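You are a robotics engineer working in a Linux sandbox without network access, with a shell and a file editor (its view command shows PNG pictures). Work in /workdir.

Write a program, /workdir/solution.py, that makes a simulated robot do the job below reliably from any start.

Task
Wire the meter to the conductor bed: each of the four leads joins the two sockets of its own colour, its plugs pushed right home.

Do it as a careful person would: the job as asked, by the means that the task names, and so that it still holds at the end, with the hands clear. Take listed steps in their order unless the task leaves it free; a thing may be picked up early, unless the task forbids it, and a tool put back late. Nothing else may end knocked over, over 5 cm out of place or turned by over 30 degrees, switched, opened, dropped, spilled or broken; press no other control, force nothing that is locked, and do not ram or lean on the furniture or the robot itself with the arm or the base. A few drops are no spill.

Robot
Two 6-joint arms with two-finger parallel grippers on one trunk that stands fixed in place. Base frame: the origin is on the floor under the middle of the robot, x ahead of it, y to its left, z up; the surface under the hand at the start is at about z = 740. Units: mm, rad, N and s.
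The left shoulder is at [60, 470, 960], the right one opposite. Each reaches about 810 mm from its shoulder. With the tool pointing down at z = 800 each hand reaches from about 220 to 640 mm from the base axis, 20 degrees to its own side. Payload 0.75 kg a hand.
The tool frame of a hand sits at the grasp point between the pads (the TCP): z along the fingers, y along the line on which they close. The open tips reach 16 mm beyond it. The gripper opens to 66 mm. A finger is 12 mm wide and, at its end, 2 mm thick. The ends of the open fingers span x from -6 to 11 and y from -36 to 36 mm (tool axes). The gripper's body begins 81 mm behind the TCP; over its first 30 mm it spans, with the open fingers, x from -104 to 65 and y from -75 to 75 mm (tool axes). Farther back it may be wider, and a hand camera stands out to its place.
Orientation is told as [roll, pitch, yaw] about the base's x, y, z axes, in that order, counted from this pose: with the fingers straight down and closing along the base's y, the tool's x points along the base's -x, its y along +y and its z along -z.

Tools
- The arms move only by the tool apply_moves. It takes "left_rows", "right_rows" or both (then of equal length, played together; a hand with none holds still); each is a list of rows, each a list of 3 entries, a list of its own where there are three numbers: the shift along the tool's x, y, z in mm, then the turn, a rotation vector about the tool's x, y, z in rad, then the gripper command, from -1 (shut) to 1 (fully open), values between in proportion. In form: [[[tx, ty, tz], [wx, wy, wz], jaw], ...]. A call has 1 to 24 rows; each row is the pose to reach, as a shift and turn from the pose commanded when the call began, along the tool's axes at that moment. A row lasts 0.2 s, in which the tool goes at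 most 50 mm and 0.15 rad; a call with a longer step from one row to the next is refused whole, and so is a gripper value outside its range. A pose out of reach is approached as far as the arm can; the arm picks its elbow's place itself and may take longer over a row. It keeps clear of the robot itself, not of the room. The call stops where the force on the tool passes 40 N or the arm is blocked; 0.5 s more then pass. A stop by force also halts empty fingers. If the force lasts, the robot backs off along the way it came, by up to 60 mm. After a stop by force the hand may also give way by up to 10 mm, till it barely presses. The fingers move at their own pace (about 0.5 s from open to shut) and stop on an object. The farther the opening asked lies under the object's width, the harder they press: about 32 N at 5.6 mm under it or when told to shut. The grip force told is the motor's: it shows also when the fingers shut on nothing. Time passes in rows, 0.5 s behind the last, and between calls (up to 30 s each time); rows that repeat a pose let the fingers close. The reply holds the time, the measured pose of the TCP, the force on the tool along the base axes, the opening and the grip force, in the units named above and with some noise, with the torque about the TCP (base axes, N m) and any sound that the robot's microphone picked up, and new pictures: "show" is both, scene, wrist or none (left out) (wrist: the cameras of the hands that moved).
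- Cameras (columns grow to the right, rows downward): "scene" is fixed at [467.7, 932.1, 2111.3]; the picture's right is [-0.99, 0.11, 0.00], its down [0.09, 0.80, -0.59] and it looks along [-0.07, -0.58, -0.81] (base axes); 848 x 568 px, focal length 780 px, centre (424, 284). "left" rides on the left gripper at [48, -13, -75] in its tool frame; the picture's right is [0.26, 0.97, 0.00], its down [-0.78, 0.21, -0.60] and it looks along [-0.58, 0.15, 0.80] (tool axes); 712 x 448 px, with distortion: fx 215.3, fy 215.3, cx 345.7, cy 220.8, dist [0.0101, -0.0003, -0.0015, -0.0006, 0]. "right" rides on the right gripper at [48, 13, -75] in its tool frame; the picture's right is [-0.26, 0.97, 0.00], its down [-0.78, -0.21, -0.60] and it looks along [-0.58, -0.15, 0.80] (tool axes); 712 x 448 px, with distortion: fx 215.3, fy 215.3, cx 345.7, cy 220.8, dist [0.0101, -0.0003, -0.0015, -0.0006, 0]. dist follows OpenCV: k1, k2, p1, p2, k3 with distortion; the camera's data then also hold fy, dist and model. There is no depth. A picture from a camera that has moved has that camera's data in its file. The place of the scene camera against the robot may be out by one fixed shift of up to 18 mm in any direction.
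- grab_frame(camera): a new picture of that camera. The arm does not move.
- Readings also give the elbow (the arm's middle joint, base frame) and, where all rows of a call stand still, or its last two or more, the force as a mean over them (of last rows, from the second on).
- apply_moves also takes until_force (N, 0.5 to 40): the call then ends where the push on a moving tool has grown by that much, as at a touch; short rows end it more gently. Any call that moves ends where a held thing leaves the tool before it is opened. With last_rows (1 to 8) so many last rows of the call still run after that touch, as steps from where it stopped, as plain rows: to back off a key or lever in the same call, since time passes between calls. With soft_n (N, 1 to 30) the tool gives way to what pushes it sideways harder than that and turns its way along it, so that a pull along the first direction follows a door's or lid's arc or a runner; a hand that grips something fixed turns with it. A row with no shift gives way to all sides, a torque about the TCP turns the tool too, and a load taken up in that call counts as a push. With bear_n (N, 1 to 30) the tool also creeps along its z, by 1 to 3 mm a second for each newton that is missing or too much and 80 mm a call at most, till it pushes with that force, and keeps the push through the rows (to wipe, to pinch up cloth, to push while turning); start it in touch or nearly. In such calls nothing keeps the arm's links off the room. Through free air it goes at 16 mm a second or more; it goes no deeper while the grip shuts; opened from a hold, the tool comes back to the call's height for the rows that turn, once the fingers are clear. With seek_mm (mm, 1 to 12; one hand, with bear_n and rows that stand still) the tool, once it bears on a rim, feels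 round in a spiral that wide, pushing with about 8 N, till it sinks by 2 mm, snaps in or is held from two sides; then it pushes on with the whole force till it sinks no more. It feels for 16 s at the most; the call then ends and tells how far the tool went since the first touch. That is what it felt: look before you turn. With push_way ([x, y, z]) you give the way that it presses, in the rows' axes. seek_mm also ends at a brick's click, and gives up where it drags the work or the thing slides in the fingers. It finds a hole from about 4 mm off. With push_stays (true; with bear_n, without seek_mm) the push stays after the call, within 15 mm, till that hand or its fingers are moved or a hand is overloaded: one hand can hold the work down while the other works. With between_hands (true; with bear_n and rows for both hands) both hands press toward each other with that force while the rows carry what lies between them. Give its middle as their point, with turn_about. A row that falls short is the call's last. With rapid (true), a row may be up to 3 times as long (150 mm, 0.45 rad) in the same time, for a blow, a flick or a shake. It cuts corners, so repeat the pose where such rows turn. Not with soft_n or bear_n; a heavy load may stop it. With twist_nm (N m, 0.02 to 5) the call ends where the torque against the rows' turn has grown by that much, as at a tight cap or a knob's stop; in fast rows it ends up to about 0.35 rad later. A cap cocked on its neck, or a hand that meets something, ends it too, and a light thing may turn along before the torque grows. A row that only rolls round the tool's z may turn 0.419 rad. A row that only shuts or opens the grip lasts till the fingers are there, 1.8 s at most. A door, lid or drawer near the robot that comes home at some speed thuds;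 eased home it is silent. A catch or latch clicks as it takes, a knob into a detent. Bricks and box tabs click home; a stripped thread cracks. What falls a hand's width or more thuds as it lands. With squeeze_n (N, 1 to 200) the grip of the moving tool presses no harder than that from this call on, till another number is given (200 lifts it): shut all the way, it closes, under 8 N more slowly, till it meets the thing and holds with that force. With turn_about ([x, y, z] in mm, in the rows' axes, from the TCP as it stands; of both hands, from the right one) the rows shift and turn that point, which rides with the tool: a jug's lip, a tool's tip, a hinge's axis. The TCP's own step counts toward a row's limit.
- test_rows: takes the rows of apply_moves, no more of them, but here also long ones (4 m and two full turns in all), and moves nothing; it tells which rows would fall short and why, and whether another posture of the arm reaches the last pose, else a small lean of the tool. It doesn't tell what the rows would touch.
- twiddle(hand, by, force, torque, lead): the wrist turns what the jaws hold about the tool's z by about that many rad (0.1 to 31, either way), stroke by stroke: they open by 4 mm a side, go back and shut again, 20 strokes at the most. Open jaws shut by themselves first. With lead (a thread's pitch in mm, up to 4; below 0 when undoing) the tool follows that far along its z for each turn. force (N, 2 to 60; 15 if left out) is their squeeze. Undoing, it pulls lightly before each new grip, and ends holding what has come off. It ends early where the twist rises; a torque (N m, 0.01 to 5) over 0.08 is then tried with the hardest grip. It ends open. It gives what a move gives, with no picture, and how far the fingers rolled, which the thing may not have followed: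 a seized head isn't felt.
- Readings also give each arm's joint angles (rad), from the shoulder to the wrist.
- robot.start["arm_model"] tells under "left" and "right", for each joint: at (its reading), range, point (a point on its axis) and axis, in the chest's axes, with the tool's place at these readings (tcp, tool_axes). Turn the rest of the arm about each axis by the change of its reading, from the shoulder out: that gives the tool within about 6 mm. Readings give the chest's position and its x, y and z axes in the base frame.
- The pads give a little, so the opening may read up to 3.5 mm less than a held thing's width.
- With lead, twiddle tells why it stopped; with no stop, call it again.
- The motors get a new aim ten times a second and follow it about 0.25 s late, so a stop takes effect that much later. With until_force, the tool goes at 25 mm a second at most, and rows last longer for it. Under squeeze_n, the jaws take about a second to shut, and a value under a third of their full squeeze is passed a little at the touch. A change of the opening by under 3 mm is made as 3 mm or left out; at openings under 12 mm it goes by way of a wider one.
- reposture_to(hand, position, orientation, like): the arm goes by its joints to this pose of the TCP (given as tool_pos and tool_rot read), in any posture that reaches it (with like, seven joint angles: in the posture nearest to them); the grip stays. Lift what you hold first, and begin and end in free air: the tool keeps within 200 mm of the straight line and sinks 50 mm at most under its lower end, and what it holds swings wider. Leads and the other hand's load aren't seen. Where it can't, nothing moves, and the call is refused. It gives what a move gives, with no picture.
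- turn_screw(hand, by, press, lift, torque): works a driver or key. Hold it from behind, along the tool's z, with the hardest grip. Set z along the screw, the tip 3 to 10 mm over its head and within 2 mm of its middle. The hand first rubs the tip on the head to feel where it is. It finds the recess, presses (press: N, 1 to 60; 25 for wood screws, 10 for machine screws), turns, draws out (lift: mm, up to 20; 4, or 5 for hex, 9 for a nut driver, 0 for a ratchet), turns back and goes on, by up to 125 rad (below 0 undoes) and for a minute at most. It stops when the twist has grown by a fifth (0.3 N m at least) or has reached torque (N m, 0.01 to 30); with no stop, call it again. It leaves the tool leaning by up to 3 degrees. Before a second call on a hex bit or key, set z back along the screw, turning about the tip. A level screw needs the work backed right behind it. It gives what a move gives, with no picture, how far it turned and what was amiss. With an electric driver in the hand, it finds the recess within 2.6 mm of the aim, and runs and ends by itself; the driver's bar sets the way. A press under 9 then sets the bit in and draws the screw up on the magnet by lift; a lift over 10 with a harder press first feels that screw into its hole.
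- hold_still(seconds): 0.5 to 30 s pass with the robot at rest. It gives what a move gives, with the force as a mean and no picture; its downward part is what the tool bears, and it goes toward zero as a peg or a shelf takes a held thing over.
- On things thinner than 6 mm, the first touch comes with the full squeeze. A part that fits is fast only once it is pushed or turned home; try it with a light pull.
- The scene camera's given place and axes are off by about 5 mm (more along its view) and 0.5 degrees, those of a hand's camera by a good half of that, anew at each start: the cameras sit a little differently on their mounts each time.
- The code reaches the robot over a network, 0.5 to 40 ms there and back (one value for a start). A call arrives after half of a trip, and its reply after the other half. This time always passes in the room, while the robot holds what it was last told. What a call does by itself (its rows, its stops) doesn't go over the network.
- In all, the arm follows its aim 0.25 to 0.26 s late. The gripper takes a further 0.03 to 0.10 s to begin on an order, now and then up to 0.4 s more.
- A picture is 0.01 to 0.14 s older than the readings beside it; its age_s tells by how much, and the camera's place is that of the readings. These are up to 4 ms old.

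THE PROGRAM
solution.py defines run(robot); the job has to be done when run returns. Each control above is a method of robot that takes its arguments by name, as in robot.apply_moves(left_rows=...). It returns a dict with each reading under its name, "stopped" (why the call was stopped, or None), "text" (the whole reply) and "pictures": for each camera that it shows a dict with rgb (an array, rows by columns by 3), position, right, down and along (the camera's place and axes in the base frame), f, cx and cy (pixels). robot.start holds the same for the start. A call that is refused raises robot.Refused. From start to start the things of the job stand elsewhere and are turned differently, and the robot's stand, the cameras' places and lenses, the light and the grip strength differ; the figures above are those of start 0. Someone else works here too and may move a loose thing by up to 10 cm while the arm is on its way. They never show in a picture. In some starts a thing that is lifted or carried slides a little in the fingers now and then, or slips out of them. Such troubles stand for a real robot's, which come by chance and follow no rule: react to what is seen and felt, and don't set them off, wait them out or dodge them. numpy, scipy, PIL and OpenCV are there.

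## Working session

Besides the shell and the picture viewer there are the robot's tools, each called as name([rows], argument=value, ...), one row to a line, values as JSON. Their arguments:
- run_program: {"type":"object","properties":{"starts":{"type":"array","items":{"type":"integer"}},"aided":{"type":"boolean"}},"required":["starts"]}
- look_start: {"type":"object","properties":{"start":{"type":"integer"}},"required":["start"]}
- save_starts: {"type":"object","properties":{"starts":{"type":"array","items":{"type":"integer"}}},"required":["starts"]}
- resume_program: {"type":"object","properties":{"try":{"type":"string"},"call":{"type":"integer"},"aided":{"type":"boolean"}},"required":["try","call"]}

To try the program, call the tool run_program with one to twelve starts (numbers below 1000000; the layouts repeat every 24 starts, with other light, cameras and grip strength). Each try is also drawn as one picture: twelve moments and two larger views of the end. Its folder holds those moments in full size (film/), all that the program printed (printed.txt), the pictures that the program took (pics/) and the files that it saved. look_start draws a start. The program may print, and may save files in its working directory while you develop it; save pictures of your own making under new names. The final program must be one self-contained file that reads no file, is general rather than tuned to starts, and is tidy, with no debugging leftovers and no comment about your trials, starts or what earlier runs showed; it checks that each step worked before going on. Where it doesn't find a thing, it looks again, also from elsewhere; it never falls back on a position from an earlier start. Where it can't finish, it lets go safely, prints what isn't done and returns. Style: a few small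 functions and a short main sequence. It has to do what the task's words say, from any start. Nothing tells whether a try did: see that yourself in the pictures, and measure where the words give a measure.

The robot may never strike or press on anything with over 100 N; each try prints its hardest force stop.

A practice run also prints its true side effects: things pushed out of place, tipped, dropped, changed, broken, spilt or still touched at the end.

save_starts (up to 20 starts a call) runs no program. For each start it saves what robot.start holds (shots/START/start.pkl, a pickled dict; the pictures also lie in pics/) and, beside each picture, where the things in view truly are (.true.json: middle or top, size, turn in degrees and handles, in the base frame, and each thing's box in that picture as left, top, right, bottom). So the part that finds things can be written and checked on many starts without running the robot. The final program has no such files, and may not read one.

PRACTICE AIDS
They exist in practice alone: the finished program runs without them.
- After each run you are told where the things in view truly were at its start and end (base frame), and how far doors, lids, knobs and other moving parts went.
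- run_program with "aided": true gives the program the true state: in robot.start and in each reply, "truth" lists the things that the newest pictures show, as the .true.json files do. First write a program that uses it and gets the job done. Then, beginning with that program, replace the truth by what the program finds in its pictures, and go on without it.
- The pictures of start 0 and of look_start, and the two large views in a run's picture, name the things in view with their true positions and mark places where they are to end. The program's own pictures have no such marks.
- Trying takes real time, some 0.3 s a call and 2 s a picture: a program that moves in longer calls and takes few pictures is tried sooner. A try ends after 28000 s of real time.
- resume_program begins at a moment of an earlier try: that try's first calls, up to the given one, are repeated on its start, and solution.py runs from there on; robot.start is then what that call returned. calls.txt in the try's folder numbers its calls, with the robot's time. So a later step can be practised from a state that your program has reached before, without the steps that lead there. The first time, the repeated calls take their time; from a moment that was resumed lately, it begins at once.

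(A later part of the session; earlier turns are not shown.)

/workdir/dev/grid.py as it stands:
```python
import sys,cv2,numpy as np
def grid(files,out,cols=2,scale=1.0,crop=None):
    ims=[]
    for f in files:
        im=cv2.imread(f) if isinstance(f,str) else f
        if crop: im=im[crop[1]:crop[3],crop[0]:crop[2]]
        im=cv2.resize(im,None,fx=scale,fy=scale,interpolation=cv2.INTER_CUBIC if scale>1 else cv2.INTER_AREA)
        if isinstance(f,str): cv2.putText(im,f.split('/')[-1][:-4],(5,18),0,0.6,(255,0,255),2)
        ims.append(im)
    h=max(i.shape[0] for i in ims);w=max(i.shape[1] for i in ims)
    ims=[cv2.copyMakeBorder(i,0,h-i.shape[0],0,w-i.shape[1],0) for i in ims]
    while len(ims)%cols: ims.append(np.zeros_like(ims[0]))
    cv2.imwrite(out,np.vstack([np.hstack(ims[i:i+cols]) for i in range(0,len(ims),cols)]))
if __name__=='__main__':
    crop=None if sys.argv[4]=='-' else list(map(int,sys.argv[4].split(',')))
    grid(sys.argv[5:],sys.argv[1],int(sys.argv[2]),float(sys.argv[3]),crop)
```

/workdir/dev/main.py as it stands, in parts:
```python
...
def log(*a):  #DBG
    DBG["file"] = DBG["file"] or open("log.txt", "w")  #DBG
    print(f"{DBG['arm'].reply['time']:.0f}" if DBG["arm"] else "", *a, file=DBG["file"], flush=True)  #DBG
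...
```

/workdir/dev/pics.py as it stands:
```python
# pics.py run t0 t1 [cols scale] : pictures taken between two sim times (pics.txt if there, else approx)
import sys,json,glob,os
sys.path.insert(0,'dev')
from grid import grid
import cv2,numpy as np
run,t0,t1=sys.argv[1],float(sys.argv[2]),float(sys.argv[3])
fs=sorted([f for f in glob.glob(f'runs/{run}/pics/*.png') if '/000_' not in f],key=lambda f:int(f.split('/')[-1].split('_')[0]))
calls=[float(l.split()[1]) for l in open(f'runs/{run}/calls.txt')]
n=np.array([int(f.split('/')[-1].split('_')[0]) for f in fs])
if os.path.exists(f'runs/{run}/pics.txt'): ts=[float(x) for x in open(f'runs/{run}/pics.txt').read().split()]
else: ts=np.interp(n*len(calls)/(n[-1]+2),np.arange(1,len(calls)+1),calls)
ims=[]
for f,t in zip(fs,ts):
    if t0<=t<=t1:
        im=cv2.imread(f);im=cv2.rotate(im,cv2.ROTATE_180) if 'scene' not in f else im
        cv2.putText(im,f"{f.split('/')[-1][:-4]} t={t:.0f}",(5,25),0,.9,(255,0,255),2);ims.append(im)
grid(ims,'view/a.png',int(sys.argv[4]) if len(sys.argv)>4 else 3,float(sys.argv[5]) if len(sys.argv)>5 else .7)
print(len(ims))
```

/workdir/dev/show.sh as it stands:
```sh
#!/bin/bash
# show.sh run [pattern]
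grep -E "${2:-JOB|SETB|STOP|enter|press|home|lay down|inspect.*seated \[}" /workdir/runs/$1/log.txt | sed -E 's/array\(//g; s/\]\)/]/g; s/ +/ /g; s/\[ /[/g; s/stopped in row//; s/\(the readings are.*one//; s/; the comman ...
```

run_program(starts=[0,1,3,7,8,11,19,6], aided=true)

```text
start 0: the program ran to its end; ended at 822 s after 428 calls; force stops 5, the hardest at 40 N; side effects: none; picture: runs/023_start0/film.png
truly, at the start (base frame, mm): blue meter lead middle [406.0, 169.0, 743.0]; blue banana plug middle [389.0, 11.0, 746.0], turned 97.0 degrees; blue banana plug middle [443.0, 14.0, 746.0], turned 143.0 degrees; red meter lead middle [227.0, 230.0, 743.0]; red banana plug middle [222.0, 70.0, 746.0], turned 69.0 degrees; red banana plug middle [276.0, 78.0, 746.0], turned 88.0 degrees; black meter lead middle [337.0, -324.0, 744.0]; black banana plug middle [412.0, -182.0, 746.0], turned 54.0 degrees; black banana plug middle [453.0, -215.0, 746.0], turned -171.0 degrees; yellow meter lead middle [335.0, -230.0, 744.0]; yellow banana plug middle [249.0, -94.0, 746.0], turned -153.0 degrees; yellow banana plug middle [300.0, -77.0, 746.0], turned -158.0 degrees
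truly, at the end (base frame, mm): blue meter lead middle [370.0, -124.0, 758.0]; blue banana plug middle [517.0, -230.0, 782.0], turned -97.0 degrees; blue banana plug middle [517.0, -25.0, 782.0], turned 90.0 degrees; red meter lead middle [399.0, 204.0, 756.0]; red banana plug middle [517.0, 330.0, 782.0], turned -90.0 degrees; red banana plug middle [517.0, 75.0, 782.0], turned 99.0 degrees; black meter lead middle [375.0, -203.0, 758.0]; black banana plug middle [517.0, -75.0, 782.0], turned -84.0 degrees; black banana plug middle [517.0, -330.0, 782.0], turned 90.0 degrees; yellow meter lead middle [415.0, 118.0, 769.0]; yellow banana plug middle [517.0, 25.0, 782.0], turned -91.0 degrees; yellow banana plug middle [517.0, 230.0, 782.0], turned 88.0 degrees

start 1: the program ran to its end; ended at 586 s after 321 calls; force stops 4, the hardest at 54 N; side effects: none; picture: runs/023_start1/film.png
truly, at the start (base frame, mm): blue meter lead middle [289.0, 219.0, 747.0]; blue banana plug middle [351.0, 76.0, 746.0], turned -44.0 degrees; blue banana plug middle [396.0, 105.0, 746.0], turned 179.0 degrees; red meter lead middle [333.0, 289.0, 743.0]; red banana plug middle [245.0, 155.0, 746.0], turned 38.0 degrees; red banana plug middle [295.0, 134.0, 746.0], turned 131.0 degrees; black meter lead middle [433.0, -275.0, 743.0]; black banana plug middle [353.0, -148.0, 746.0], turned -3.0 degrees; black banana plug middle [397.0, -116.0, 746.0], turned -102.0 degrees; yellow meter lead middle [234.0, -146.0, 743.0]; yellow banana plug middle [247.0, 13.0, 746.0], turned -78.0 degrees; yellow banana plug middle [299.0, -1.0, 746.0], turned -44.0 degrees
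truly, at the end (base frame, mm): blue meter lead middle [367.0, -89.0, 758.0]; blue banana plug middle [467.0, -180.0, 782.0], turned 90.0 degrees; red meter lead middle [352.0, 254.0, 760.0]; red banana plug middle [467.0, 380.0, 782.0], turned -89.0 degrees; black meter lead middle [351.0, -153.0, 756.0]; black banana plug middle [467.0, -280.0, 782.0], turned 90.0 degrees; black banana plug middle [467.0, -25.0, 782.0], turned 98.0 degrees; yellow meter lead middle [338.0, 176.0, 759.0]; yellow banana plug middle [467.0, 75.0, 782.0], turned -154.0 degrees; yellow banana plug middle [467.0, 280.0, 782.0], turned -87.0 degrees

start 3: the program ran to its end; ended at 985 s after 499 calls; force stops 6, the hardest at 40 N; side effects: none; picture: runs/023_start3/film.png
truly, at the start (base frame, mm): blue meter lead middle [401.0, 284.0, 743.0]; blue banana plug middle [460.0, 128.0, 746.0], turned 86.0 degrees; blue banana plug middle [502.0, 172.0, 746.0], turned 45.0 degrees; red meter lead middle [387.0, 348.0, 744.0]; red banana plug middle [393.0, 189.0, 746.0], turned -78.0 degrees; red banana plug middle [432.0, 197.0, 746.0], turned -162.0 degrees; black meter lead middle [361.0, -154.0, 743.0]; black banana plug middle [369.0, 9.0, 746.0], turned -69.0 degrees; black banana plug middle [418.0, -15.0, 746.0], turned -169.0 degrees; yellow meter lead middle [278.0, -336.0, 743.0]; yellow banana plug middle [271.0, -177.0, 746.0], turned -71.0 degrees; yellow banana plug middle [324.0, -184.0, 746.0], turned 179.0 degrees
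truly, at the end (base frame, mm): blue meter lead middle [363.0, -39.0, 751.0]; blue banana plug middle [501.0, 13.0, 747.0], turned 107.0 degrees; blue banana plug middle [517.0, -25.0, 782.0], turned 90.0 degrees; red meter lead middle [376.0, 194.0, 758.0]; red banana plug middle [515.0, 75.0, 782.0], turned 137.0 degrees; red banana plug middle [517.0, 330.0, 782.0], turned -90.0 degrees; black meter lead middle [359.0, -119.0, 750.0]; black banana plug middle [517.0, -75.0, 782.0], turned -115.0 degrees; black banana plug middle [442.0, -17.0, 746.0], turned -61.0 degrees; yellow meter lead middle [364.0, 117.0, 751.0]; yellow banana plug middle [516.0, 25.0, 782.0], turned -89.0 degrees; yellow banana plug middle [460.0, 269.0, 747.0], turned 127.0 degrees
Not done: the blue lead has only 1 of its 2 plugs pushed home.
Not done: the black lead has only 1 of its 2 plugs pushed home.
Not done: the yellow lead has only 1 of its 2 plugs pushed home.

start 7: the program ran to its end; ended at 697 s after 393 calls; force stops 6, the hardest at 40 N; side effects: none; picture: runs/023_start7/film.png
truly, at the start (base frame, mm): blue meter lead middle [382.0, 238.0, 743.0]; blue banana plug middle [378.0, 79.0, 746.0], turned 102.0 degrees; blue banana plug middle [431.0, 86.0, 746.0], turned 147.0 degrees; red meter lead middle [240.0, 301.0, 743.0]; red banana plug middle [246.0, 142.0, 746.0], turned 93.0 degrees; red banana plug middle [299.0, 153.0, 746.0], turned 90.0 degrees; black meter lead middle [395.0, -286.0, 743.0]; black banana plug middle [398.0, -127.0, 746.0], turned -56.0 degrees; black banana plug middle [451.0, -137.0, 746.0], turned -144.0 degrees; yellow meter lead middle [276.0, -152.0, 743.0]; yellow banana plug middle [333.0, -4.0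, 746.0], turned -95.0 degrees; yellow banana plug middle [379.0, -31.0, 746.0], turned -61.0 degrees
truly, at the end (base frame, mm): blue meter lead middle [396.0, -73.0, 761.0]; blue banana plug middle [517.0, -230.0, 782.0], turned -110.0 degrees; blue banana plug middle [517.0, -25.0, 782.0], turned 89.0 degrees; red meter lead middle [395.0, 203.0, 762.0]; red banana plug middle [517.0, 330.0, 782.0], turned -89.0 degrees; red banana plug middle [517.0, 75.0, 782.0], turned 86.0 degrees; black meter lead middle [375.0, -204.0, 758.0]; black banana plug middle [517.0, -75.0, 782.0], turned 68.0 degrees; black banana plug middle [517.0, -330.0, 782.0], turned 89.0 degrees; yellow meter lead middle [387.0, 120.0, 759.0]; yellow banana plug middle [517.0, 25.0, 782.0], turned -90.0 degrees; yellow banana plug middle [517.0, 230.0, 782.0], turned 100.0 degrees

start 8: the program ran to its end; ended at 874 s after 450 calls; force stops 5, the hardest at 44 N; side effects: none; picture: runs/023_start8/film.png
truly, at the start (base frame, mm): blue meter lead middle [335.0, 156.0, 743.0]; blue banana plug middle [390.0, 7.0, 746.0], turned 106.0 degrees; blue banana plug middle [439.0, 34.0, 746.0], turned 130.0 degrees; red meter lead middle [331.0, 214.0, 745.0]; red banana plug middle [255.0, 70.0, 746.0], turned -108.0 degrees; red banana plug middle [298.0, 64.0, 746.0], turned -112.0 degrees; black meter lead middle [488.0, -305.0, 743.0]; black banana plug middle [454.0, -164.0, 746.0], turned 20.0 degrees; black banana plug middle [505.0, -144.0, 746.0], turned -151.0 degrees; yellow meter lead middle [348.0, -280.0, 743.0]; yellow banana plug middle [256.0, -151.0, 746.0], turned -38.0 degrees; yellow banana plug middle [304.0, -128.0, 746.0], turned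 -4.0 degrees
truly, at the end (base frame, mm): blue meter lead middle [405.0, -64.0, 760.0]; blue banana plug middle [517.0, -230.0, 782.0], turned -87.0 degrees; red meter lead middle [399.0, 204.0, 759.0]; red banana plug middle [517.0, 330.0, 782.0], turned -93.0 degrees; red banana plug middle [517.0, 75.0, 782.0], turned 88.0 degrees; black meter lead middle [377.0, -183.0, 757.0]; black banana plug middle [517.0, -75.0, 782.0], turned -94.0 degrees; black banana plug middle [517.0, -330.0, 782.0], turned 90.0 degrees; yellow meter lead middle [416.0, 109.0, 758.0]; yellow banana plug middle [517.0, 25.0, 782.0], turned -91.0 degrees; yellow banana plug middle [517.0, 230.0, 782.0], turned 90.0 degrees

start 11: the program ran to its end; ended at 788 s after 401 calls; force stops 2, the hardest at 43 N; side effects: none; picture: runs/023_start11/film.png
truly, at the start (base frame, mm): blue meter lead middle [401.0, 219.0, 743.0]; blue banana plug middle [465.0, 73.0, 746.0], turned 19.0 degrees; blue banana plug middle [510.0, 103.0, 746.0], turned -167.0 degrees; red meter lead middle [375.0, 210.0, 745.0]; red banana plug middle [272.0, 88.0, 746.0], turned -36.0 degrees; red banana plug middle [316.0, 63.0, 746.0], turned -23.0 degrees; black meter lead middle [515.0, -270.0, 783.0]; black banana plug middle [407.0, -174.0, 746.0], turned -140.0 degrees; black banana plug middle [451.0, -142.0, 746.0], turned 23.0 degrees; yellow meter lead middle [339.0, -199.0, 743.0]; yellow banana plug middle [339.0, -40.0, 746.0], turned -87.0 degrees; yellow banana plug middle [392.0, -50.0, 746.0], turned -37.0 degrees
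truly, at the end (base frame, mm): blue meter lead middle [402.0, -114.0, 760.0]; blue banana plug middle [516.0, -280.0, 782.0], turned 91.0 degrees; blue banana plug middle [517.0, -75.0, 782.0], turned -97.0 degrees; red meter lead middle [424.0, 111.0, 767.0]; red banana plug middle [517.0, 25.0, 782.0], turned 91.0 degrees; red banana plug middle [517.0, 280.0, 782.0], turned 89.0 degrees; black meter lead middle [375.0, -257.0, 757.0]; black banana plug middle [517.0, -125.0, 782.0], turned -96.0 degrees; black banana plug middle [517.0, -380.0, 782.0], turned -89.0 degrees; yellow meter lead middle [370.0, 78.0, 756.0]; yellow banana plug middle [517.0, 180.0, 782.0], turned 93.0 degrees; yellow banana plug middle [517.0, -25.0, 782.0], turned -93.0 degrees

start 19: the program ran to its end; ended at 802 s after 408 calls; force stops 4, the hardest at 40 N; side effects: none; picture: runs/023_start19/film.png
truly, at the start (base frame, mm): blue meter lead middle [363.0, 361.0, 743.0]; blue banana plug middle [291.0, 215.0, 746.0], turned -109.0 degrees; blue banana plug middle [361.0, 202.0, 746.0], turned -7.0 degrees; red meter lead middle [288.0, 295.0, 743.0]; red banana plug middle [266.0, 138.0, 746.0], turned 25.0 degrees; red banana plug middle [320.0, 139.0, 746.0], turned 162.0 degrees; black meter lead middle [446.0, -228.0, 743.0]; black banana plug middle [387.0, -95.0, 746.0], turned 1.0 degrees; black banana plug middle [432.0, -66.0, 746.0], turned -115.0 degrees; yellow meter lead middle [331.0, -109.0, 743.0]; yellow banana plug middle [242.0, 16.0, 746.0], turned -24.0 degrees; yellow banana plug middle [286.0, 47.0, 746.0], turned -22.0 degrees
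truly, at the end (base frame, mm): blue meter lead middle [357.0, 11.0, 767.0]; blue banana plug middle [467.0, 75.0, 782.0], turned 102.0 degrees; blue banana plug middle [467.0, -130.0, 782.0], turned -90.0 degrees; red meter lead middle [353.0, 303.0, 757.0]; red banana plug middle [467.0, 430.0, 782.0], turned -90.0 degrees; red banana plug middle [467.0, 175.0, 782.0], turned -124.0 degrees; black meter lead middle [328.0, -87.0, 759.0]; black banana plug middle [467.0, 25.0, 782.0], turned -80.0 degrees; black banana plug middle [467.0, -230.0, 782.0], turned -111.0 degrees; yellow meter lead middle [336.0, 185.0, 767.0]; yellow banana plug middle [467.0, 125.0, 782.0], turned 151.0 degrees; yellow banana plug middle [467.0, 330.0, 782.0], turned -91.0 degrees

start 6: the program ran to its end; ended at 942 s after 484 calls; force stops 6, the hardest at 40 N; side effects: none; picture: runs/023_start6/film.png
truly, at the start (base frame, mm): blue meter lead middle [369.0, 154.0, 743.0]; blue banana plug middle [345.0, -6.0, 746.0], turned 44.0 degrees; blue banana plug middle [395.0, 13.0, 746.0], turned -173.0 degrees; red meter lead middle [393.0, 325.0, 743.0]; red banana plug middle [342.0, 174.0, 746.0], turned 172.0 degrees; red banana plug middle [395.0, 166.0, 746.0], turned 96.0 degrees; black meter lead middle [484.0, -193.0, 743.0]; black banana plug middle [412.0, -67.0, 746.0], turned 15.0 degrees; black banana plug middle [454.0, -33.0, 746.0], turned -108.0 degrees; yellow meter lead middle [249.0, -266.0, 743.0]; yellow banana plug middle [296.0, -114.0, 746.0], turned -37.0 degrees
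truly, at the end (base frame, mm): blue meter lead middle [419.0, -53.0, 764.0]; blue banana plug middle [517.0, -230.0, 782.0], turned -90.0 degrees; blue banana plug middle [517.0, -25.0, 782.0], turned 91.0 degrees; red meter lead middle [414.0, 142.0, 762.0]; red banana plug middle [517.0, 75.0, 782.0], turned 93.0 degrees; red banana plug middle [517.0, 330.0, 782.0], turned -92.0 degrees; black meter lead middle [319.0, -127.0, 753.0]; black banana plug middle [517.0, -75.0, 782.0], turned -93.0 degrees; black banana plug middle [399.0, -245.0, 747.0], turned 82.0 degrees; yellow meter lead middle [391.0, 131.0, 765.0]; yellow banana plug middle [517.0, 25.0, 782.0], turned -91.0 degrees; yellow banana plug middle [517.0, 230.0, 782.0], turned 91.0 degrees
Not done: the black lead has only 1 of its 2 plugs pushed home.
```

```bash
cd /workdir; cat > dev/sum.sh <<'E'
#!/bin/bash
for r in "$@"; do echo "== $r"; /workdir/dev/show.sh $r "JOB|SETB|HEMM|home|lay down|tugged|hidden|enter" 400 | awk '/JOB/{printf "\n%s %s %s (%d,%d)->%s:",$1,substr($3,1,1),$4,substr($5,2),$6,($9=="None"?"-":int($10)); next} /enter/{printf " e"; next} /home/{printf " H%s",substr($3,1,1); next} /HEMM/{printf " HEM"; next} /tugged/{printf " tug"; next} /lay down/{printf " lay"; next} {$1="";printf "%s;",substr($0,1,48)}'; echo; done
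E
chmod +x dev/sum.sh; dev/sum.sh 023_start{0,1,3,6}
```

```text
== 023_start0

48 l red (230,61)->0: e HT
104 r black (460,-197)->0: e e e HT
179 l blue (449,3)->0: e HT
242 l red (283,127)->0: e HT
300 r yellow (253,-71)->0: e HT
350 l blue (420,-59)->0: HEM tug
389 l yellow (298,9)->0: HEM SETBACK the fingers missed the cord;
434 r black (420,-165)->0: e HT
496 l yellow (312,91)->0: HEM SETBACK the move was stopped;
537 l yellow (315,97)->0: e HT
612 r blue (391,49)->0: HEM SETBACK the place is out of reach;
630 l blue (394,67)->0: SETBACK the move was stopped;
654 r blue (381,56)->0: SETBACK the thing was lost from sight; hidden blue [255.2 60.68 746.2 ] [-0.26 -0.97 -;
701 r blue (195,-161)->0: HEM tug
746 r blue (433,-205)->0: e HT
== 023_start1

50 l red (234,150)->0: e HT
107 l blue (409,105)->0: e HT
151 l red (299,150)->0: e HT
206 l yellow (245,21)->0: lay
235 l yellow (375,-14)->0: e HT
284 l yellow (372,-29)->0: e HT
328 r black (389,-122)->0: e HT
396 r black (408,20)->0: e HT
469 r blue (209,39)->0: e SETBACK the plug has fallen out; HT
== 023_start3

50 r black (436,-28)->0: SETBACK the thing was lost from sight;
72 l red (441,174)->0: HEM tug
117 l red (399,137)->0: SETBACK the move was stopped;
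142 l red (384,98)->0: e HT
205 l red (356,191)->0: e HT
269 r yellow (276,-171)->0: e HT
337 r yellow (336,-175)->0: lay
366 l yellow (324,4)->0: HEM SETBACK the fingers missed the cord;
416 l yellow (252,41)->0: e HT
484 r black (482,16)->0: HEM SETBACK the place is out of reach;
502 l blue (567,183)->0: HEM tug
537 r black (504,24)->0: HEM SETBACK the place is out of reach;
564 l blue (525,3)->0: SETBACK the plug is not where it was seen;
585 l blue (422,218)->0: HEM tug
634 l blue (346,279)->0: e HT
686 r black (477,-11)->0: SETBACK the place is out of reach;
707 l black (514,122)->0: SETBACK the move was stopped;
732 r black (473,95)->0: HEM SETBACK the place is out of reach;
797 r black (504,-47)->-68: SETBACK the plug is not where it was seen;
820 l black (486,128)->0: lay
848 r black (398,8)->0: HEM tug
898 r black (418,-161)->0: e HT
== 023_start6

48 l red (333,161)->0: e HT
113 l red (422,161)->0: HEM tug
154 l red (262,86)->0: e HT
222 r blue (345,-21)->0: HEM SETBACK the place is out of reach;
246 r yellow (243,-111)->0: e HT
306 r yellow (385,-144)->0: lay
333 l yellow (323,-105)->0: e HT
393 r black (472,-29)->0: SETBACK the place is out of reach;
426 r blue (399,0)->0: HEM SETBACK the place is out of reach;
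442 r black (405,-69)->0: SETBACK the thing was lost from sight;
481 r black (446,-34)->0: e HT
534 r black (458,-28)->0: HEM tug
570 r black (370,-47)->0: SETBACK the thing was lost from sight;
586 r black (370,-47)->0: SETBACK the thing was lost from sight;
602 l black (371,-46)->0: SETBACK the place is out of reach;
632 l blue (399,0)->0: e HT
683 l blue (392,1)->0: lay
708 r blue (314,19)->0: e HT
786 r black (368,-6)->0: e SETBACK the socket does not show between the fi;
843 r black (383,-141)->0: SETBACK the socket does not show between the fi;
878 r black (391,-196)->0: SETBACK the socket does not show between the fi;
```

```bash
cd /workdir; dev/sum.sh 023_start{7,8,11,19}
```

```text
== 023_start7

48 r black (455,-152)->0: e HT
110 l red (248,126)->0: e SETBACK the plug has fallen out;
173 r yellow (336,2)->0: e HF
231 l yellow (449,-76)->0: e HT
294 r black (399,-195)->0: e HT
342 l blue (436,72)->0: e HT
404 r blue (371,34)->0: lay
437 l red (301,136)->0: e HT
486 r blue (390,-86)->0: e HT HF HF HT HT
== 023_start8

48 l red (257,71)->0: e HT
124 l blue (448,14)->0: e HT
177 l red (298,94)->0: lay
218 l red (317,8)->0: e HT
267 r blue (377,-8)->0: e SETBACK the plug has fallen out;
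322 r yellow (261,-158)->0: e HT
387 r yellow (377,-70)->0: HEM SETBACK the fingers missed the cord;
432 l yellow (279,45)->0: e e HT
521 r black (509,-126)->0: HEM SETBACK no piece of the cord can be gripped;
553 r black (460,-173)->0: e HT
653 r black (515,-145)->-336: HEM tug
692 r black (446,-121)->0: e SETBACK the socket does not show between the fi;
744 r black (310,-231)->0: e e e HT HT
== 023_start11

49 l red (269,69)->0: e HT
106 l red (315,43)->0: e HF
176 r yellow (398,-41)->0: e HT
237 l yellow (350,25)->0: e HT
298 r black (468,-164)->0: SETBACK the plug is not where it was seen;
325 r black (410,-169)->0: e HT
386 l blue (520,87)->0: lay
421 r blue (317,-36)->0: e HT
470 l blue (330,50)->0: lay
503 r blue (400,-52)->0: e HT
589 r black (507,-149)->0: HEM SETBACK the move was stopped;
650 r black (507,-149)->0: HEM tug
685 r black (371,-78)->0: e HT HT
== 023_start19

48 l red (265,156)->0: e HT
113 l yellow (236,38)->0: SETBACK the plug has shifted in the fingers;
156 l yellow (407,104)->0: e HT
211 l red (320,128)->0: e HT
258 l yellow (361,73)->0: e HT
302 l blue (365,234)->0: HEM tug
343 l blue (307,158)->0: e HT
397 l blue (356,118)->0: HEM SETBACK the move was stopped;
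429 r black (431,-43)->0: SETBACK the place is out of reach;
461 l blue (371,159)->0: SETBACK the plug is not where it was seen;
485 r black (385,-74)->0: e HF
559 l black (468,-43)->0: lay
591 r black (385,-9)->0: e HT
651 l blue (400,196)->0: lay
698 r blue (323,-62)->0: e HT HT
```

```bash
cd /workdir; cat > dev/seg.sh <<'E'
#!/bin/bash
# seg.sh run t0 t1 [width]
awk -v a=$2 -v b=$3 '$1>=a && $1<=b' /workdir/runs/$1/log.txt | grep -vE "^[0-9]+ (survey|  jobs)" | sed -E 's/array\(//g; s/np.float64//g; s/\]\)/]/g; s/ +/ /g; s/\[ /[/g; s/stopped in row//; s/\(the readings are.*one//; s/; the commanded pose is now the measured one//; s/([0-9]\.[0-9][0-9])[0-9]+/\1/g' | cut -c1-${4:-220}
E
chmod +x dev/seg.sh; dev/seg.sh 023_start6 786 900; python3 dev/pics.py 023_start6 800 900 4 0.56
```

```text
786 JOB right black [368.47 -6.8 746.2 ] -> [521.57 -346.21 782.64]
792 again 60 [([371.69, -52.05, 756.97], 52, [0.85, 0.9 , 0. ])] ([365.0, -45.0, 747.0], 88, 137.0)
794 again 130 [([372.38, -52.93, 749.75], 50, [0.91, 0.86, 0. ])] ([365.0, -45.0, 747.0], 88, 137.0)
795 again 60 [([374.14, -53.9 , 750.05], 50, [0.89, 0.91, 0. ])] ([365.0, -45.0, 747.0], 88, 137.0)
795 grip 0.0 [22. 0.] room 67 0.0
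797 again 24 [([374.22, -52.87, 753.21], 51, [0.85, 0.88, 0. ])] ([365.0, -45.0, 747.0], 88, 137.0)
799 down [0.34 1.16 -2.28] [-4.2, -5.9, 4.6]
800 shut [2.14 1.26 -1.78] 11.5
803 held [15.88 0.68 0.26 -0.08 0.01 0.89 0.72] 11.5 0.0
808 sight 45 0 ring None None None tip-ring None [0. 0.08 -0.07] ([455.0, -335.0, 779.0], 82, 83.0)
809 sight 45 14 ring [521.31 -342.73 783.02] [-0. -0. -0.01] [0.85 0.47 -0. ] tip-ring [-44.98 8.46 -0.92] [0. 0.08 -0.07] ([454.0, -324.0, 779.0], 82, 83.0)
809 held [13.66 0.49 -1.71 0.04 -0.02 0.85 0.73] 11.5
810 sight 20 0 ring [523.99 -345.54 782.05] [-0. -0. 0.] [0.81 0.46 0.05] tip-ring [-20.95 5.66 3.95] [0. 0.09 -0.07] ([481.0, -325.0, 786.0], 89, 89.0)
818 enter [0. -0.5] [-1.52 -0.93 -2.15] [-1.45 -0.29 -2.67] [-1.51 -0.03 -2.96] [-1.45 0.12 -3.1 ] [-21.7, -3.2, 2.9] ([501.0, -331.0, 780.0], 88, 87.0)
822 sight 45 0 ring None None None tip-ring None [0. 0.09 -0.07] ([457.0, -330.0, 784.0], 88, 89.0)
823 sight 45 14 ring [522.35 -346.32 784.23] [-0. -0.03 0.03] [1. 0.79 -0.03] tip-ring [-44.16 14.45 -4.79] [0. 0.09 -0.07] ([456.0, -316.0, 779.0], 88, 88.0)
823 held [14.1 0.43 -2.64 0. 0.01 0.85 0.71] 11.5
825 sight 20 0 ring None None None tip-ring None [-0. 0.06 -0.1 ] ([480.0, -332.0, 783.0], 88, 87.0)
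826 sight 20 4 ring None None [0.52 0.39 0.01] tip-ring None [-0. 0.06 -0.1 ] ([481.0, -327.0, 783.0], 88, 86.0)
827 sight 20 -4 ring None None None tip-ring None [-0. 0.06 -0.1 ] ([482.0, -333.0, 785.0], 88, 87.0)
827 SETBACK the socket does not show between the fingers
843 STATE [('blu', 517, -230, 782), ('blu', 517, -25, 782), ('red', 517, 75, 782), ('red', 517, 330, 782), ('bla', 517, -75, 782), ('bla', 380, -131, 747), ('yel', 517, 25, 782), ('yel', 517, 230, 782)]
843 JOB right black [383.79 -141.23 746.2 ] -> [522.62 -343.73 781.96]
846 again 60 [([390.47, -146.57, 747.12], 2, [1. , 0.96, 0. ])] ([380.0, -131.0, 747.0], 88, 89.0)
846 grip 0.0 [22. 0.] room 72 0.0
848 again 24 [([390.46, -146.82, 747.64], 2, [0.96, 0.99, 0. ])] ([380.0, -131.0, 747.0], 88, 89.0)
849 down [0.11 -1.15 -2.58] [0.8, 1.2, 4.8]
851 shut [0.41 -3.95 -2.68] 11.5
853 held [18.76 -0.4 -0.17 -0.02 0.02 0.85 0.65] 11.5 0.0
857 sight 45 0 ring None None None tip-ring None [-0. 0.06 -0.1 ] ([454.0, -328.0, 781.0], 89, 88.0)
859 sight 45 14 ring [522.5 -342.54 781.46] [-0. 0.02 -0.03] [1. 0.6 -0.02] tip-ring [-44.92 11.46 -0.99] [-0. 0.06 -0.1 ] ([455.0, -317.0, 782.0], 88, 87.0)
859 held [18.31 0.56 0.69 -0.04 0.02 0.72 0.66] 11.5
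860 sight 20 0 ring None None None tip-ring None [0. 0.08 -0.09] ([481.0, -333.0, 785.0], 86, 87.0)
861 sight 20 4 ring None None None tip-ring None [0. 0.08 -0.09] ([481.0, -331.0, 785.0], 87, 87.0)
862 sight 20 -4 ring None None None tip-ring None [0. 0.08 -0.09] ([483.0, -335.0, 788.0], 87, 88.0)
862 SETBACK the socket does not show between the fingers
878 STATE [('blu', 517, -230, 782), ('blu', 517, -25, 782), ('red', 517, 75, 782), ('red', 517, 330, 782), ('bla', 517, -75, 782), ('bla', 381, -187, 747), ('yel', 517, 25, 782), ('yel', 517, 230, 782)]
878 JOB right black [391.82 -196.55 746.2 ] -> [522.49 -344.06 783.64]
881 again 60 [([392.53, -202.94, 747.49], 0, [1. , 0.97, 0. ])] ([381.0, -187.0, 747.0], 87, 87.0)
881 grip 0.0 [22. 0.] room 63 0.0
883 again 24 [([392.72, -203.38, 748.18], 0, [0.96, 0.99, 0. ])] ([381.0, -187.0, 747.0], 87, 87.0)
885 down [0.07 -0.03 -2.99] [-6.0, -5.9, 5.9]
886 shut [0.97 0.57 -2.59] 11.5
888 held [16.72 -0.2 0.2 -0.02 -0. 0.81 0.61] 11.5 0.0
892 sight 45 0 ring None None None tip-ring None [0. 0.08 -0.09] ([454.0, -328.0, 784.0], 86, 86.0)
894 sight 45 14 ring [522.26 -343.25 783.47] [-0. -0.02 0. ] [1. 0.61 -0.03] tip-ring [-45.36 12.55 0.36] [0. 0.08 -0.09] ([455.0, -316.0, 785.0], 86, 86.0)
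894 held [17.25 0.46 0.18 -0.05 0.03 0.77 0.69] 11.5
895 sight 20 0 ring None None None tip-ring None [0. 0.08 -0.1 ] ([481.0, -330.0, 785.0], 85, 85.0)
896 sight 20 4 ring None None [0.48 0.35 0. ] tip-ring None [0. 0.08 -0.1 ] ([481.0, -327.0, 785.0], 85, 84.0)
897 sight 20 -4 ring None None None tip-ring None [0. 0.08 -0.1 ] ([481.0, -334.0, 786.0], 85, 85.0)
897 SETBACK the socket does not show between the fingers
31
```

View /workdir/view/a.png

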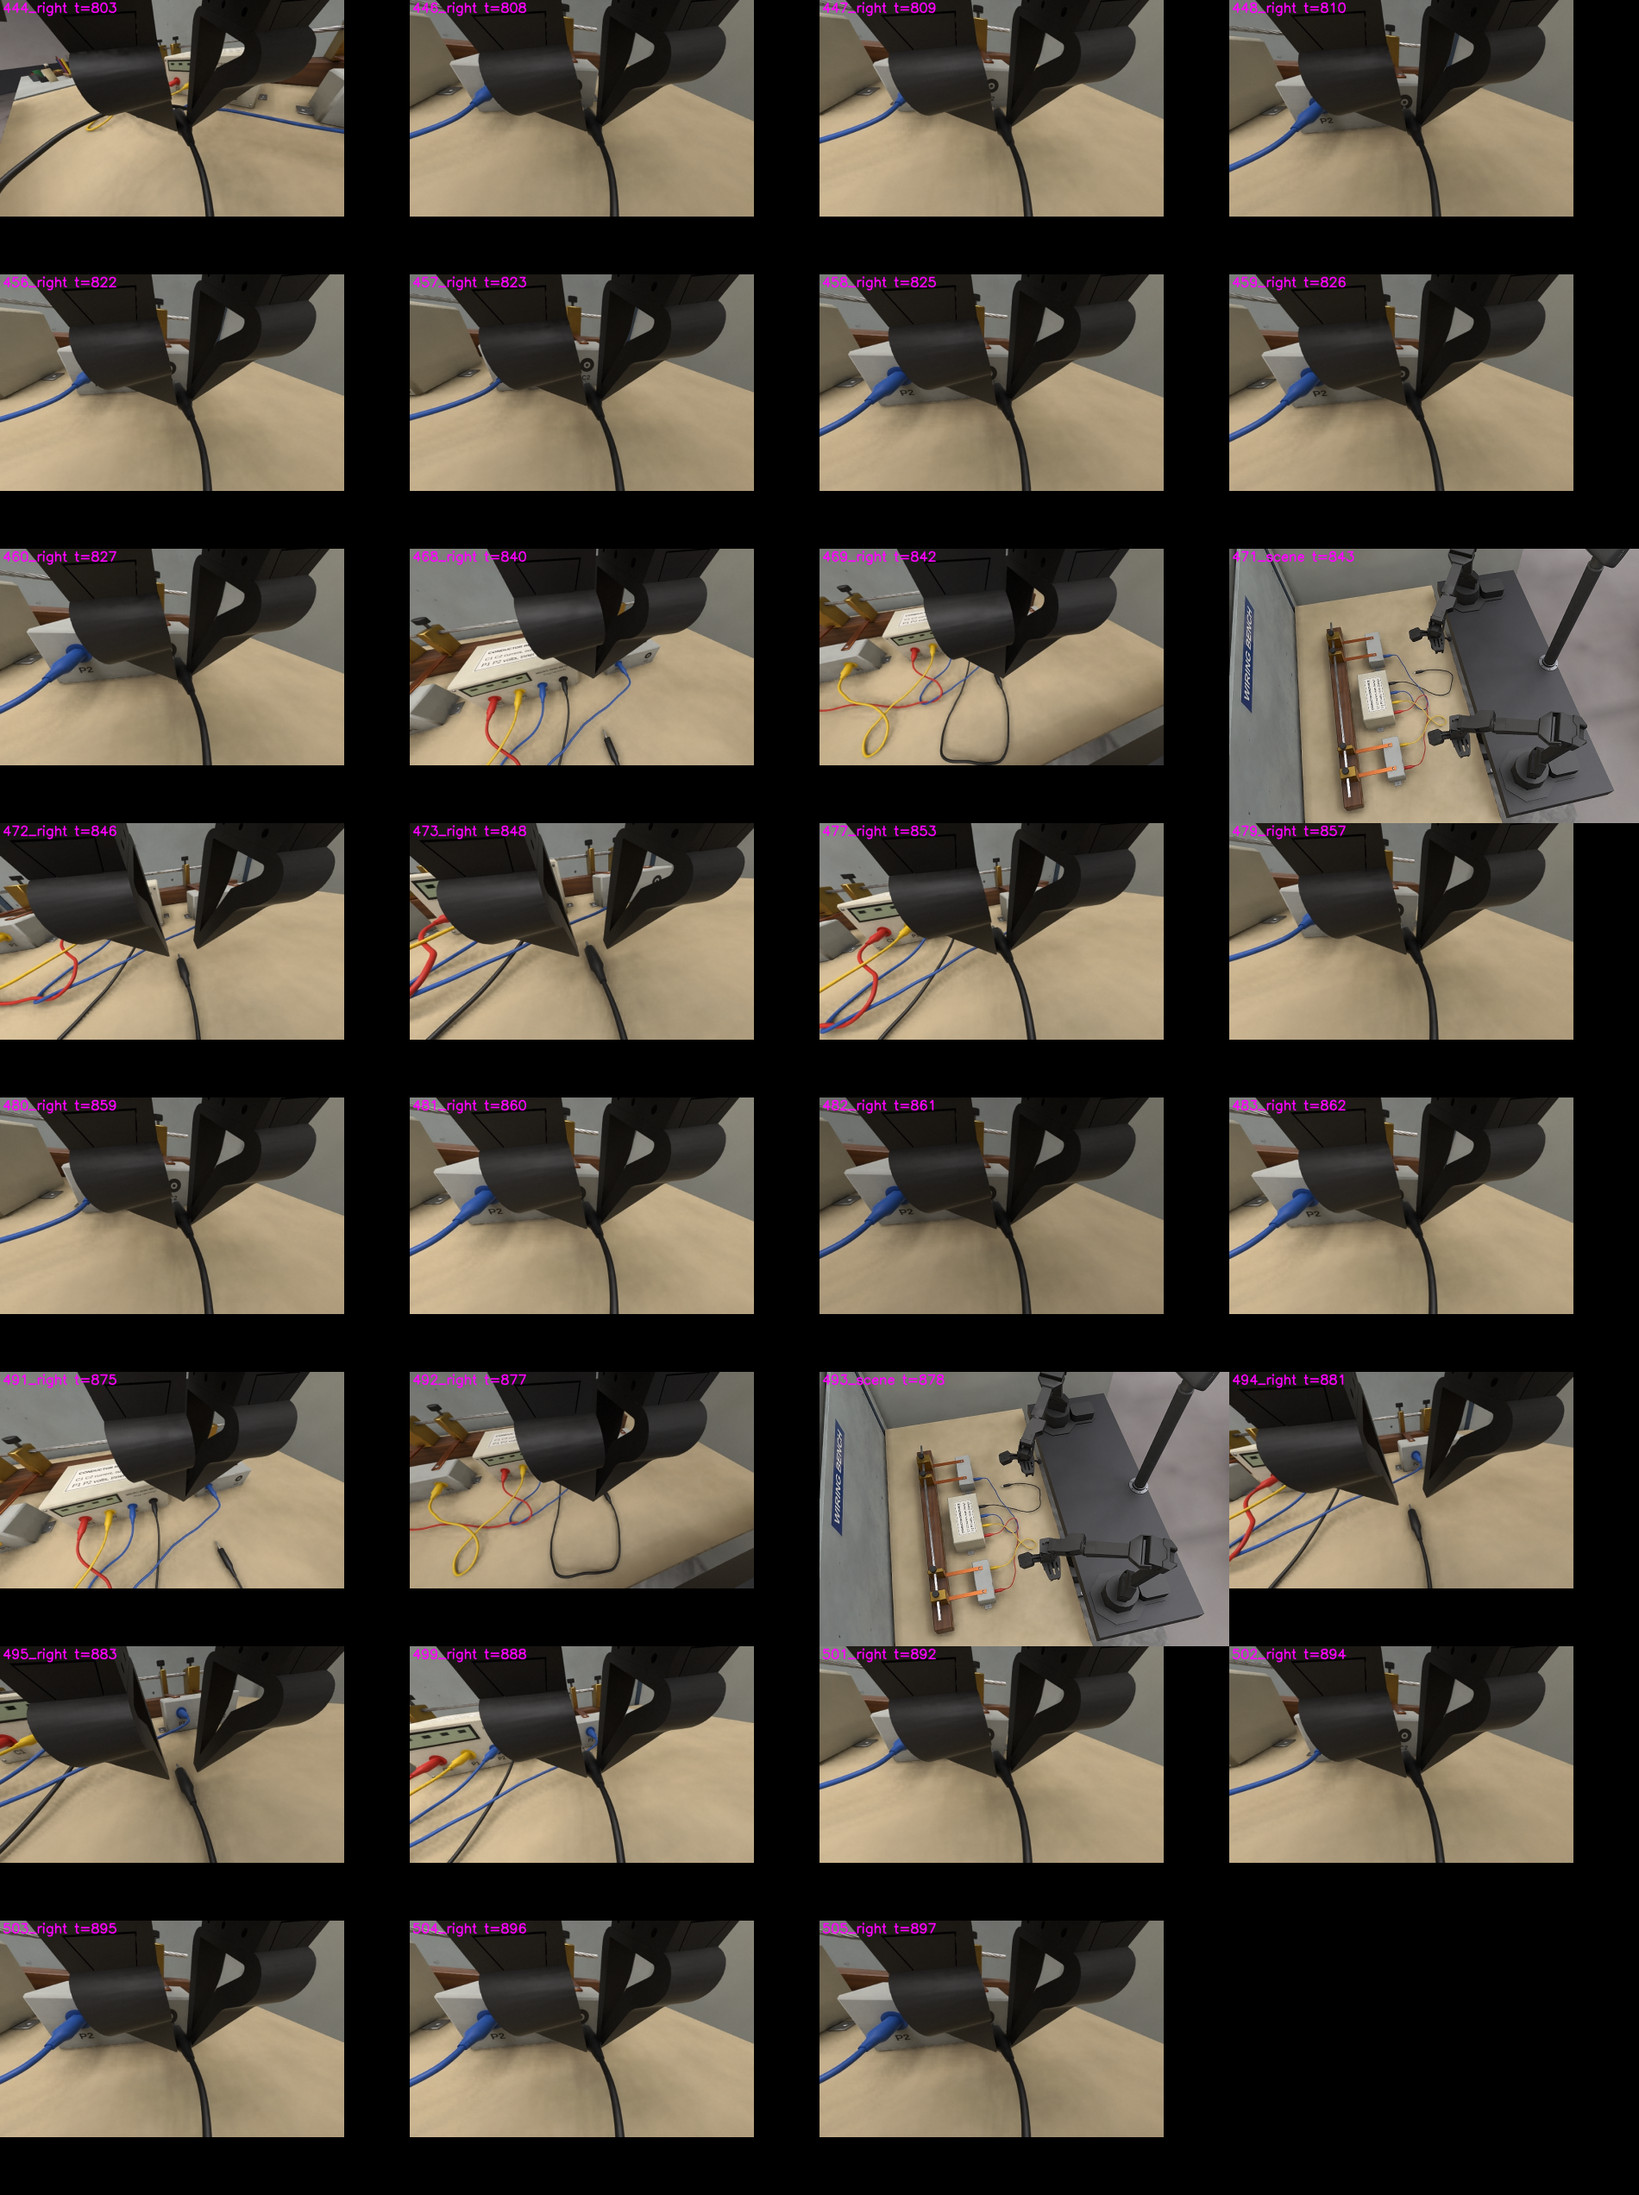

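```bash
cd /workdir; dev/seg.sh 023_start6 222 240 200; dev/seg.sh 023_start6 393 470 200;  dev/seg.sh 023_start6 570 620 200; dev/seg.sh 023_start3 50 66 200; python3 - <<'E'
import sys,glob,cv2
sys.path.insert(0,'dev')
from grid import grid
def at(run,t):
    fs=sorted([f for f in glob.glob(f'runs/{run}/pics/*.png') if '/000_' not in f],key=lambda f:int(f.split('/')[-1].split('_')[0]))
    ts=[float(x) for x in open(f'runs/{run}/pics.txt').read().split()]
    return min(zip(ts,fs),key=lambda a:abs(a[0]-t))[1]
import re
ims=[]
for run in ('023_start6','023_start3','023_start0'):
    for l in open(f'runs/{run}/log.txt'):
        if 'lost from sight' in l:
            t=float(l.split()[0])
            for dt in (-2,0):
                f=at(run,t+dt); im=cv2.rotate(cv2.imread(f),cv2.ROTATE_180); cv2.putText(im,f[5:],(5,25),0,.8,(255,0,255),2); ims.append(im)
grid(ims,'view/a.png',4,.6)
E
```

```text
222 STATE [('blu', 381, -1, 746), ('blu', 396, 18, 746), ('red', 517, 75, 782), ('red', 517, 330, 782), ('bla', 412, -67, 746), ('bla', 454, -33, 746), ('yel', 242, -107, 746), ('yel', 296, -114, 746)
222 JOB right blue [345.91 -21.03 746.2 ] -> [522.66 -244.37 782.28]
235 again 60 [([386.47, -18.3 , 749.3 ], -55, [1. , 1. , 0.71]), ([399.6 , 1.3 , 750.66], -59, [1. , 0.99, 0.38])] ([381.0, -1.0, 746.0], 90, 36.0)
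235 grip 10.0 [22. 10.] room 74 0.70
235 HEMMED
235 SETBACK the place is out of reach
393 STATE [('blu', 381, -1, 746), ('blu', 396, 18, 746), ('red', 517, 75, 782), ('red', 517, 330, 782), ('bla', 412, -67, 746), ('bla', 454, -33, 746), ('yel', 517, 25, 782), ('yel', 517, 230, 782)]
393 JOB right black [472.97 -29.15 746.2 ] -> [523.64 -88.96 782.79]
406 again 60 [([415.15, -76.07, 744.39], 128, [0.98, 0.79, 0. ])] ([454.0, -33.0, 746.0], 90, -108.0)
409 again 130 [([451.6 , -31.04, 757.24], 128, [1. , 0.69, 0. ])] ([412.0, -67.0, 746.0], 90, 15.0)
411 again 60 [([455. , -39.63, 748.7 ], 127, [0.98, 0.76, 0. ]), ([413.4 , -71.91, 746.64], 129, [0.98, 0.73, 0. ])] ([454.0, -33.0, 746.0], 90, -108.0)
411 grip 60.77 [8. -30.] room 20 0.0
413 again 24 [([474.69, -66.39, 748.01], -53, [0.55, 0.75, 0. ])] ([454.0, -33.0, 746.0], 90, -108.0)
413 SETBACK the place is out of reach
426 STATE [('blu', 381, -1, 746), ('blu', 396, 18, 746), ('red', 517, 75, 782), ('red', 517, 330, 782), ('bla', 412, -67, 746), ('bla', 454, -33, 746), ('yel', 517, 25, 782), ('yel', 517, 230, 782)]
426 JOB right blue [399.04 -0.51 746.2 ] -> [522.66 -244.37 782.28]
432 again 60 [([401.48, -3.16, 745.83], -62, [1. , 0.92, 1. ]), ([370.33, 3.53, 746.68], 123, [0.76, 0.84, 1. ])] ([381.0, -1.0, 746.0], 90, 35.0)
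432 grip 20.0 [22. 20.] room 59 1.0
432 HEMMED
432 SETBACK the place is out of reach
442 STATE [('blu', 381, -1, 746), ('blu', 396, 18, 746), ('red', 517, 75, 782), ('red', 517, 330, 782), ('bla', 412, -67, 746), ('bla', 454, -33, 746), ('yel', 517, 25, 782), ('yel', 517, 230, 782)]
442 JOB right black [405.87 -69.75 746.2 ] -> [523.64 -88.96 782.79]
451 again 60 [([411.93, -67.18, 756.62], 129, [1. , 0.7, 0. ])] ([412.0, -67.0, 746.0], 90, 15.0)
451 grip 18.14 [22. -10.] room 12 0.0
452 again 24 [([429.58, -89.74, 757.2 ], -53, [0.62, 0.81, 0. ])] ([412.0, -67.0, 746.0], 90, 15.0)
460 again 24 [([410.77, -76.23, 748.82], 126, [0.77, 0.94, 0. ])] ([412.0, -67.0, 746.0], 90, 15.0)
468 again 24 [] ([412.0, -67.0, 746.0], 90, 15.0)
468 SETBACK the thing was lost from sight
570 STATE [('blu', 381, -1, 746), ('blu', 396, 18, 746), ('red', 517, 75, 782), ('red', 517, 330, 782), ('bla', 517, -75, 782), ('bla', 365, -45, 746), ('yel', 517, 25, 782), ('yel', 517, 230, 782)]
570 JOB right black [370.52 -47.76 746.2 ] -> [521.57 -346.21 782.64]
574 again 60 [([374.38, -54.14, 750.35], 49, [0.94, 0.83, 0. ])] ([365.0, -45.0, 746.0], 89, 138.0)
574 grip 0.0 [22. 0.] room 69 0.0
576 again 24 [] ([365.0, -45.0, 746.0], 89, 138.0)
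576 SETBACK the thing was lost from sight
586 STATE [('blu', 381, -1, 746), ('blu', 396, 18, 746), ('red', 517, 75, 782), ('red', 517, 330, 782), ('bla', 517, -75, 782), ('bla', 365, -45, 746), ('yel', 517, 25, 782), ('yel', 517, 230, 782)]
586 JOB right black [370.69 -47.17 746.2 ] -> [521.57 -346.21 782.64]
590 again 60 [([374.62, -54.1 , 749.93], 49, [0.91, 0.88, 0. ])] ([365.0, -45.0, 746.0], 89, 138.0)
590 grip 0.0 [22. 0.] room 69 0.0
592 again 24 [] ([365.0, -45.0, 746.0], 89, 138.0)
592 SETBACK the thing was lost from sight
602 STATE [('blu', 381, -1, 746), ('blu', 396, 18, 746), ('red', 517, 75, 782), ('red', 517, 330, 782), ('bla', 517, -75, 782), ('bla', 365, -45, 746), ('yel', 517, 25, 782), ('yel', 517, 230, 782)]
602 JOB left black [371.15 -46.86 746.2 ] -> None
610 again 60 [([344.36, -77.94, 757.38], -131, [0.51, 0.8 , 0. ])] ([365.0, -45.0, 746.0], 89, 138.0)
610 grip 10.0 [22. 10.] room 57 0.0
619 again 24 [([360.74, -47.46, 744.96], 52, [0.72, 0.88, 0. ])] ([365.0, -45.0, 746.0], 89, 138.0)
619 SETBACK the place is out of reach
50 JOB right black [436.49 -28.97 746.2 ] -> [520.73 -68.05 788.3 ]
59 again 60 [([369.29, 2.51, 756.67], 75, [0.6 , 0.77, 0. ]), ([417.66, -6.69, 745.54], 64, [1. , 0.69, 0. ])] ([418.0, -15.0, 746.0], 90, -169.0)
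59 grip 0.0 [22. 0.] room 48 0.0
61 again 24 [] ([418.0, -15.0, 746.0], 90, -169.0)
61 SETBACK the thing was lost from sight
```

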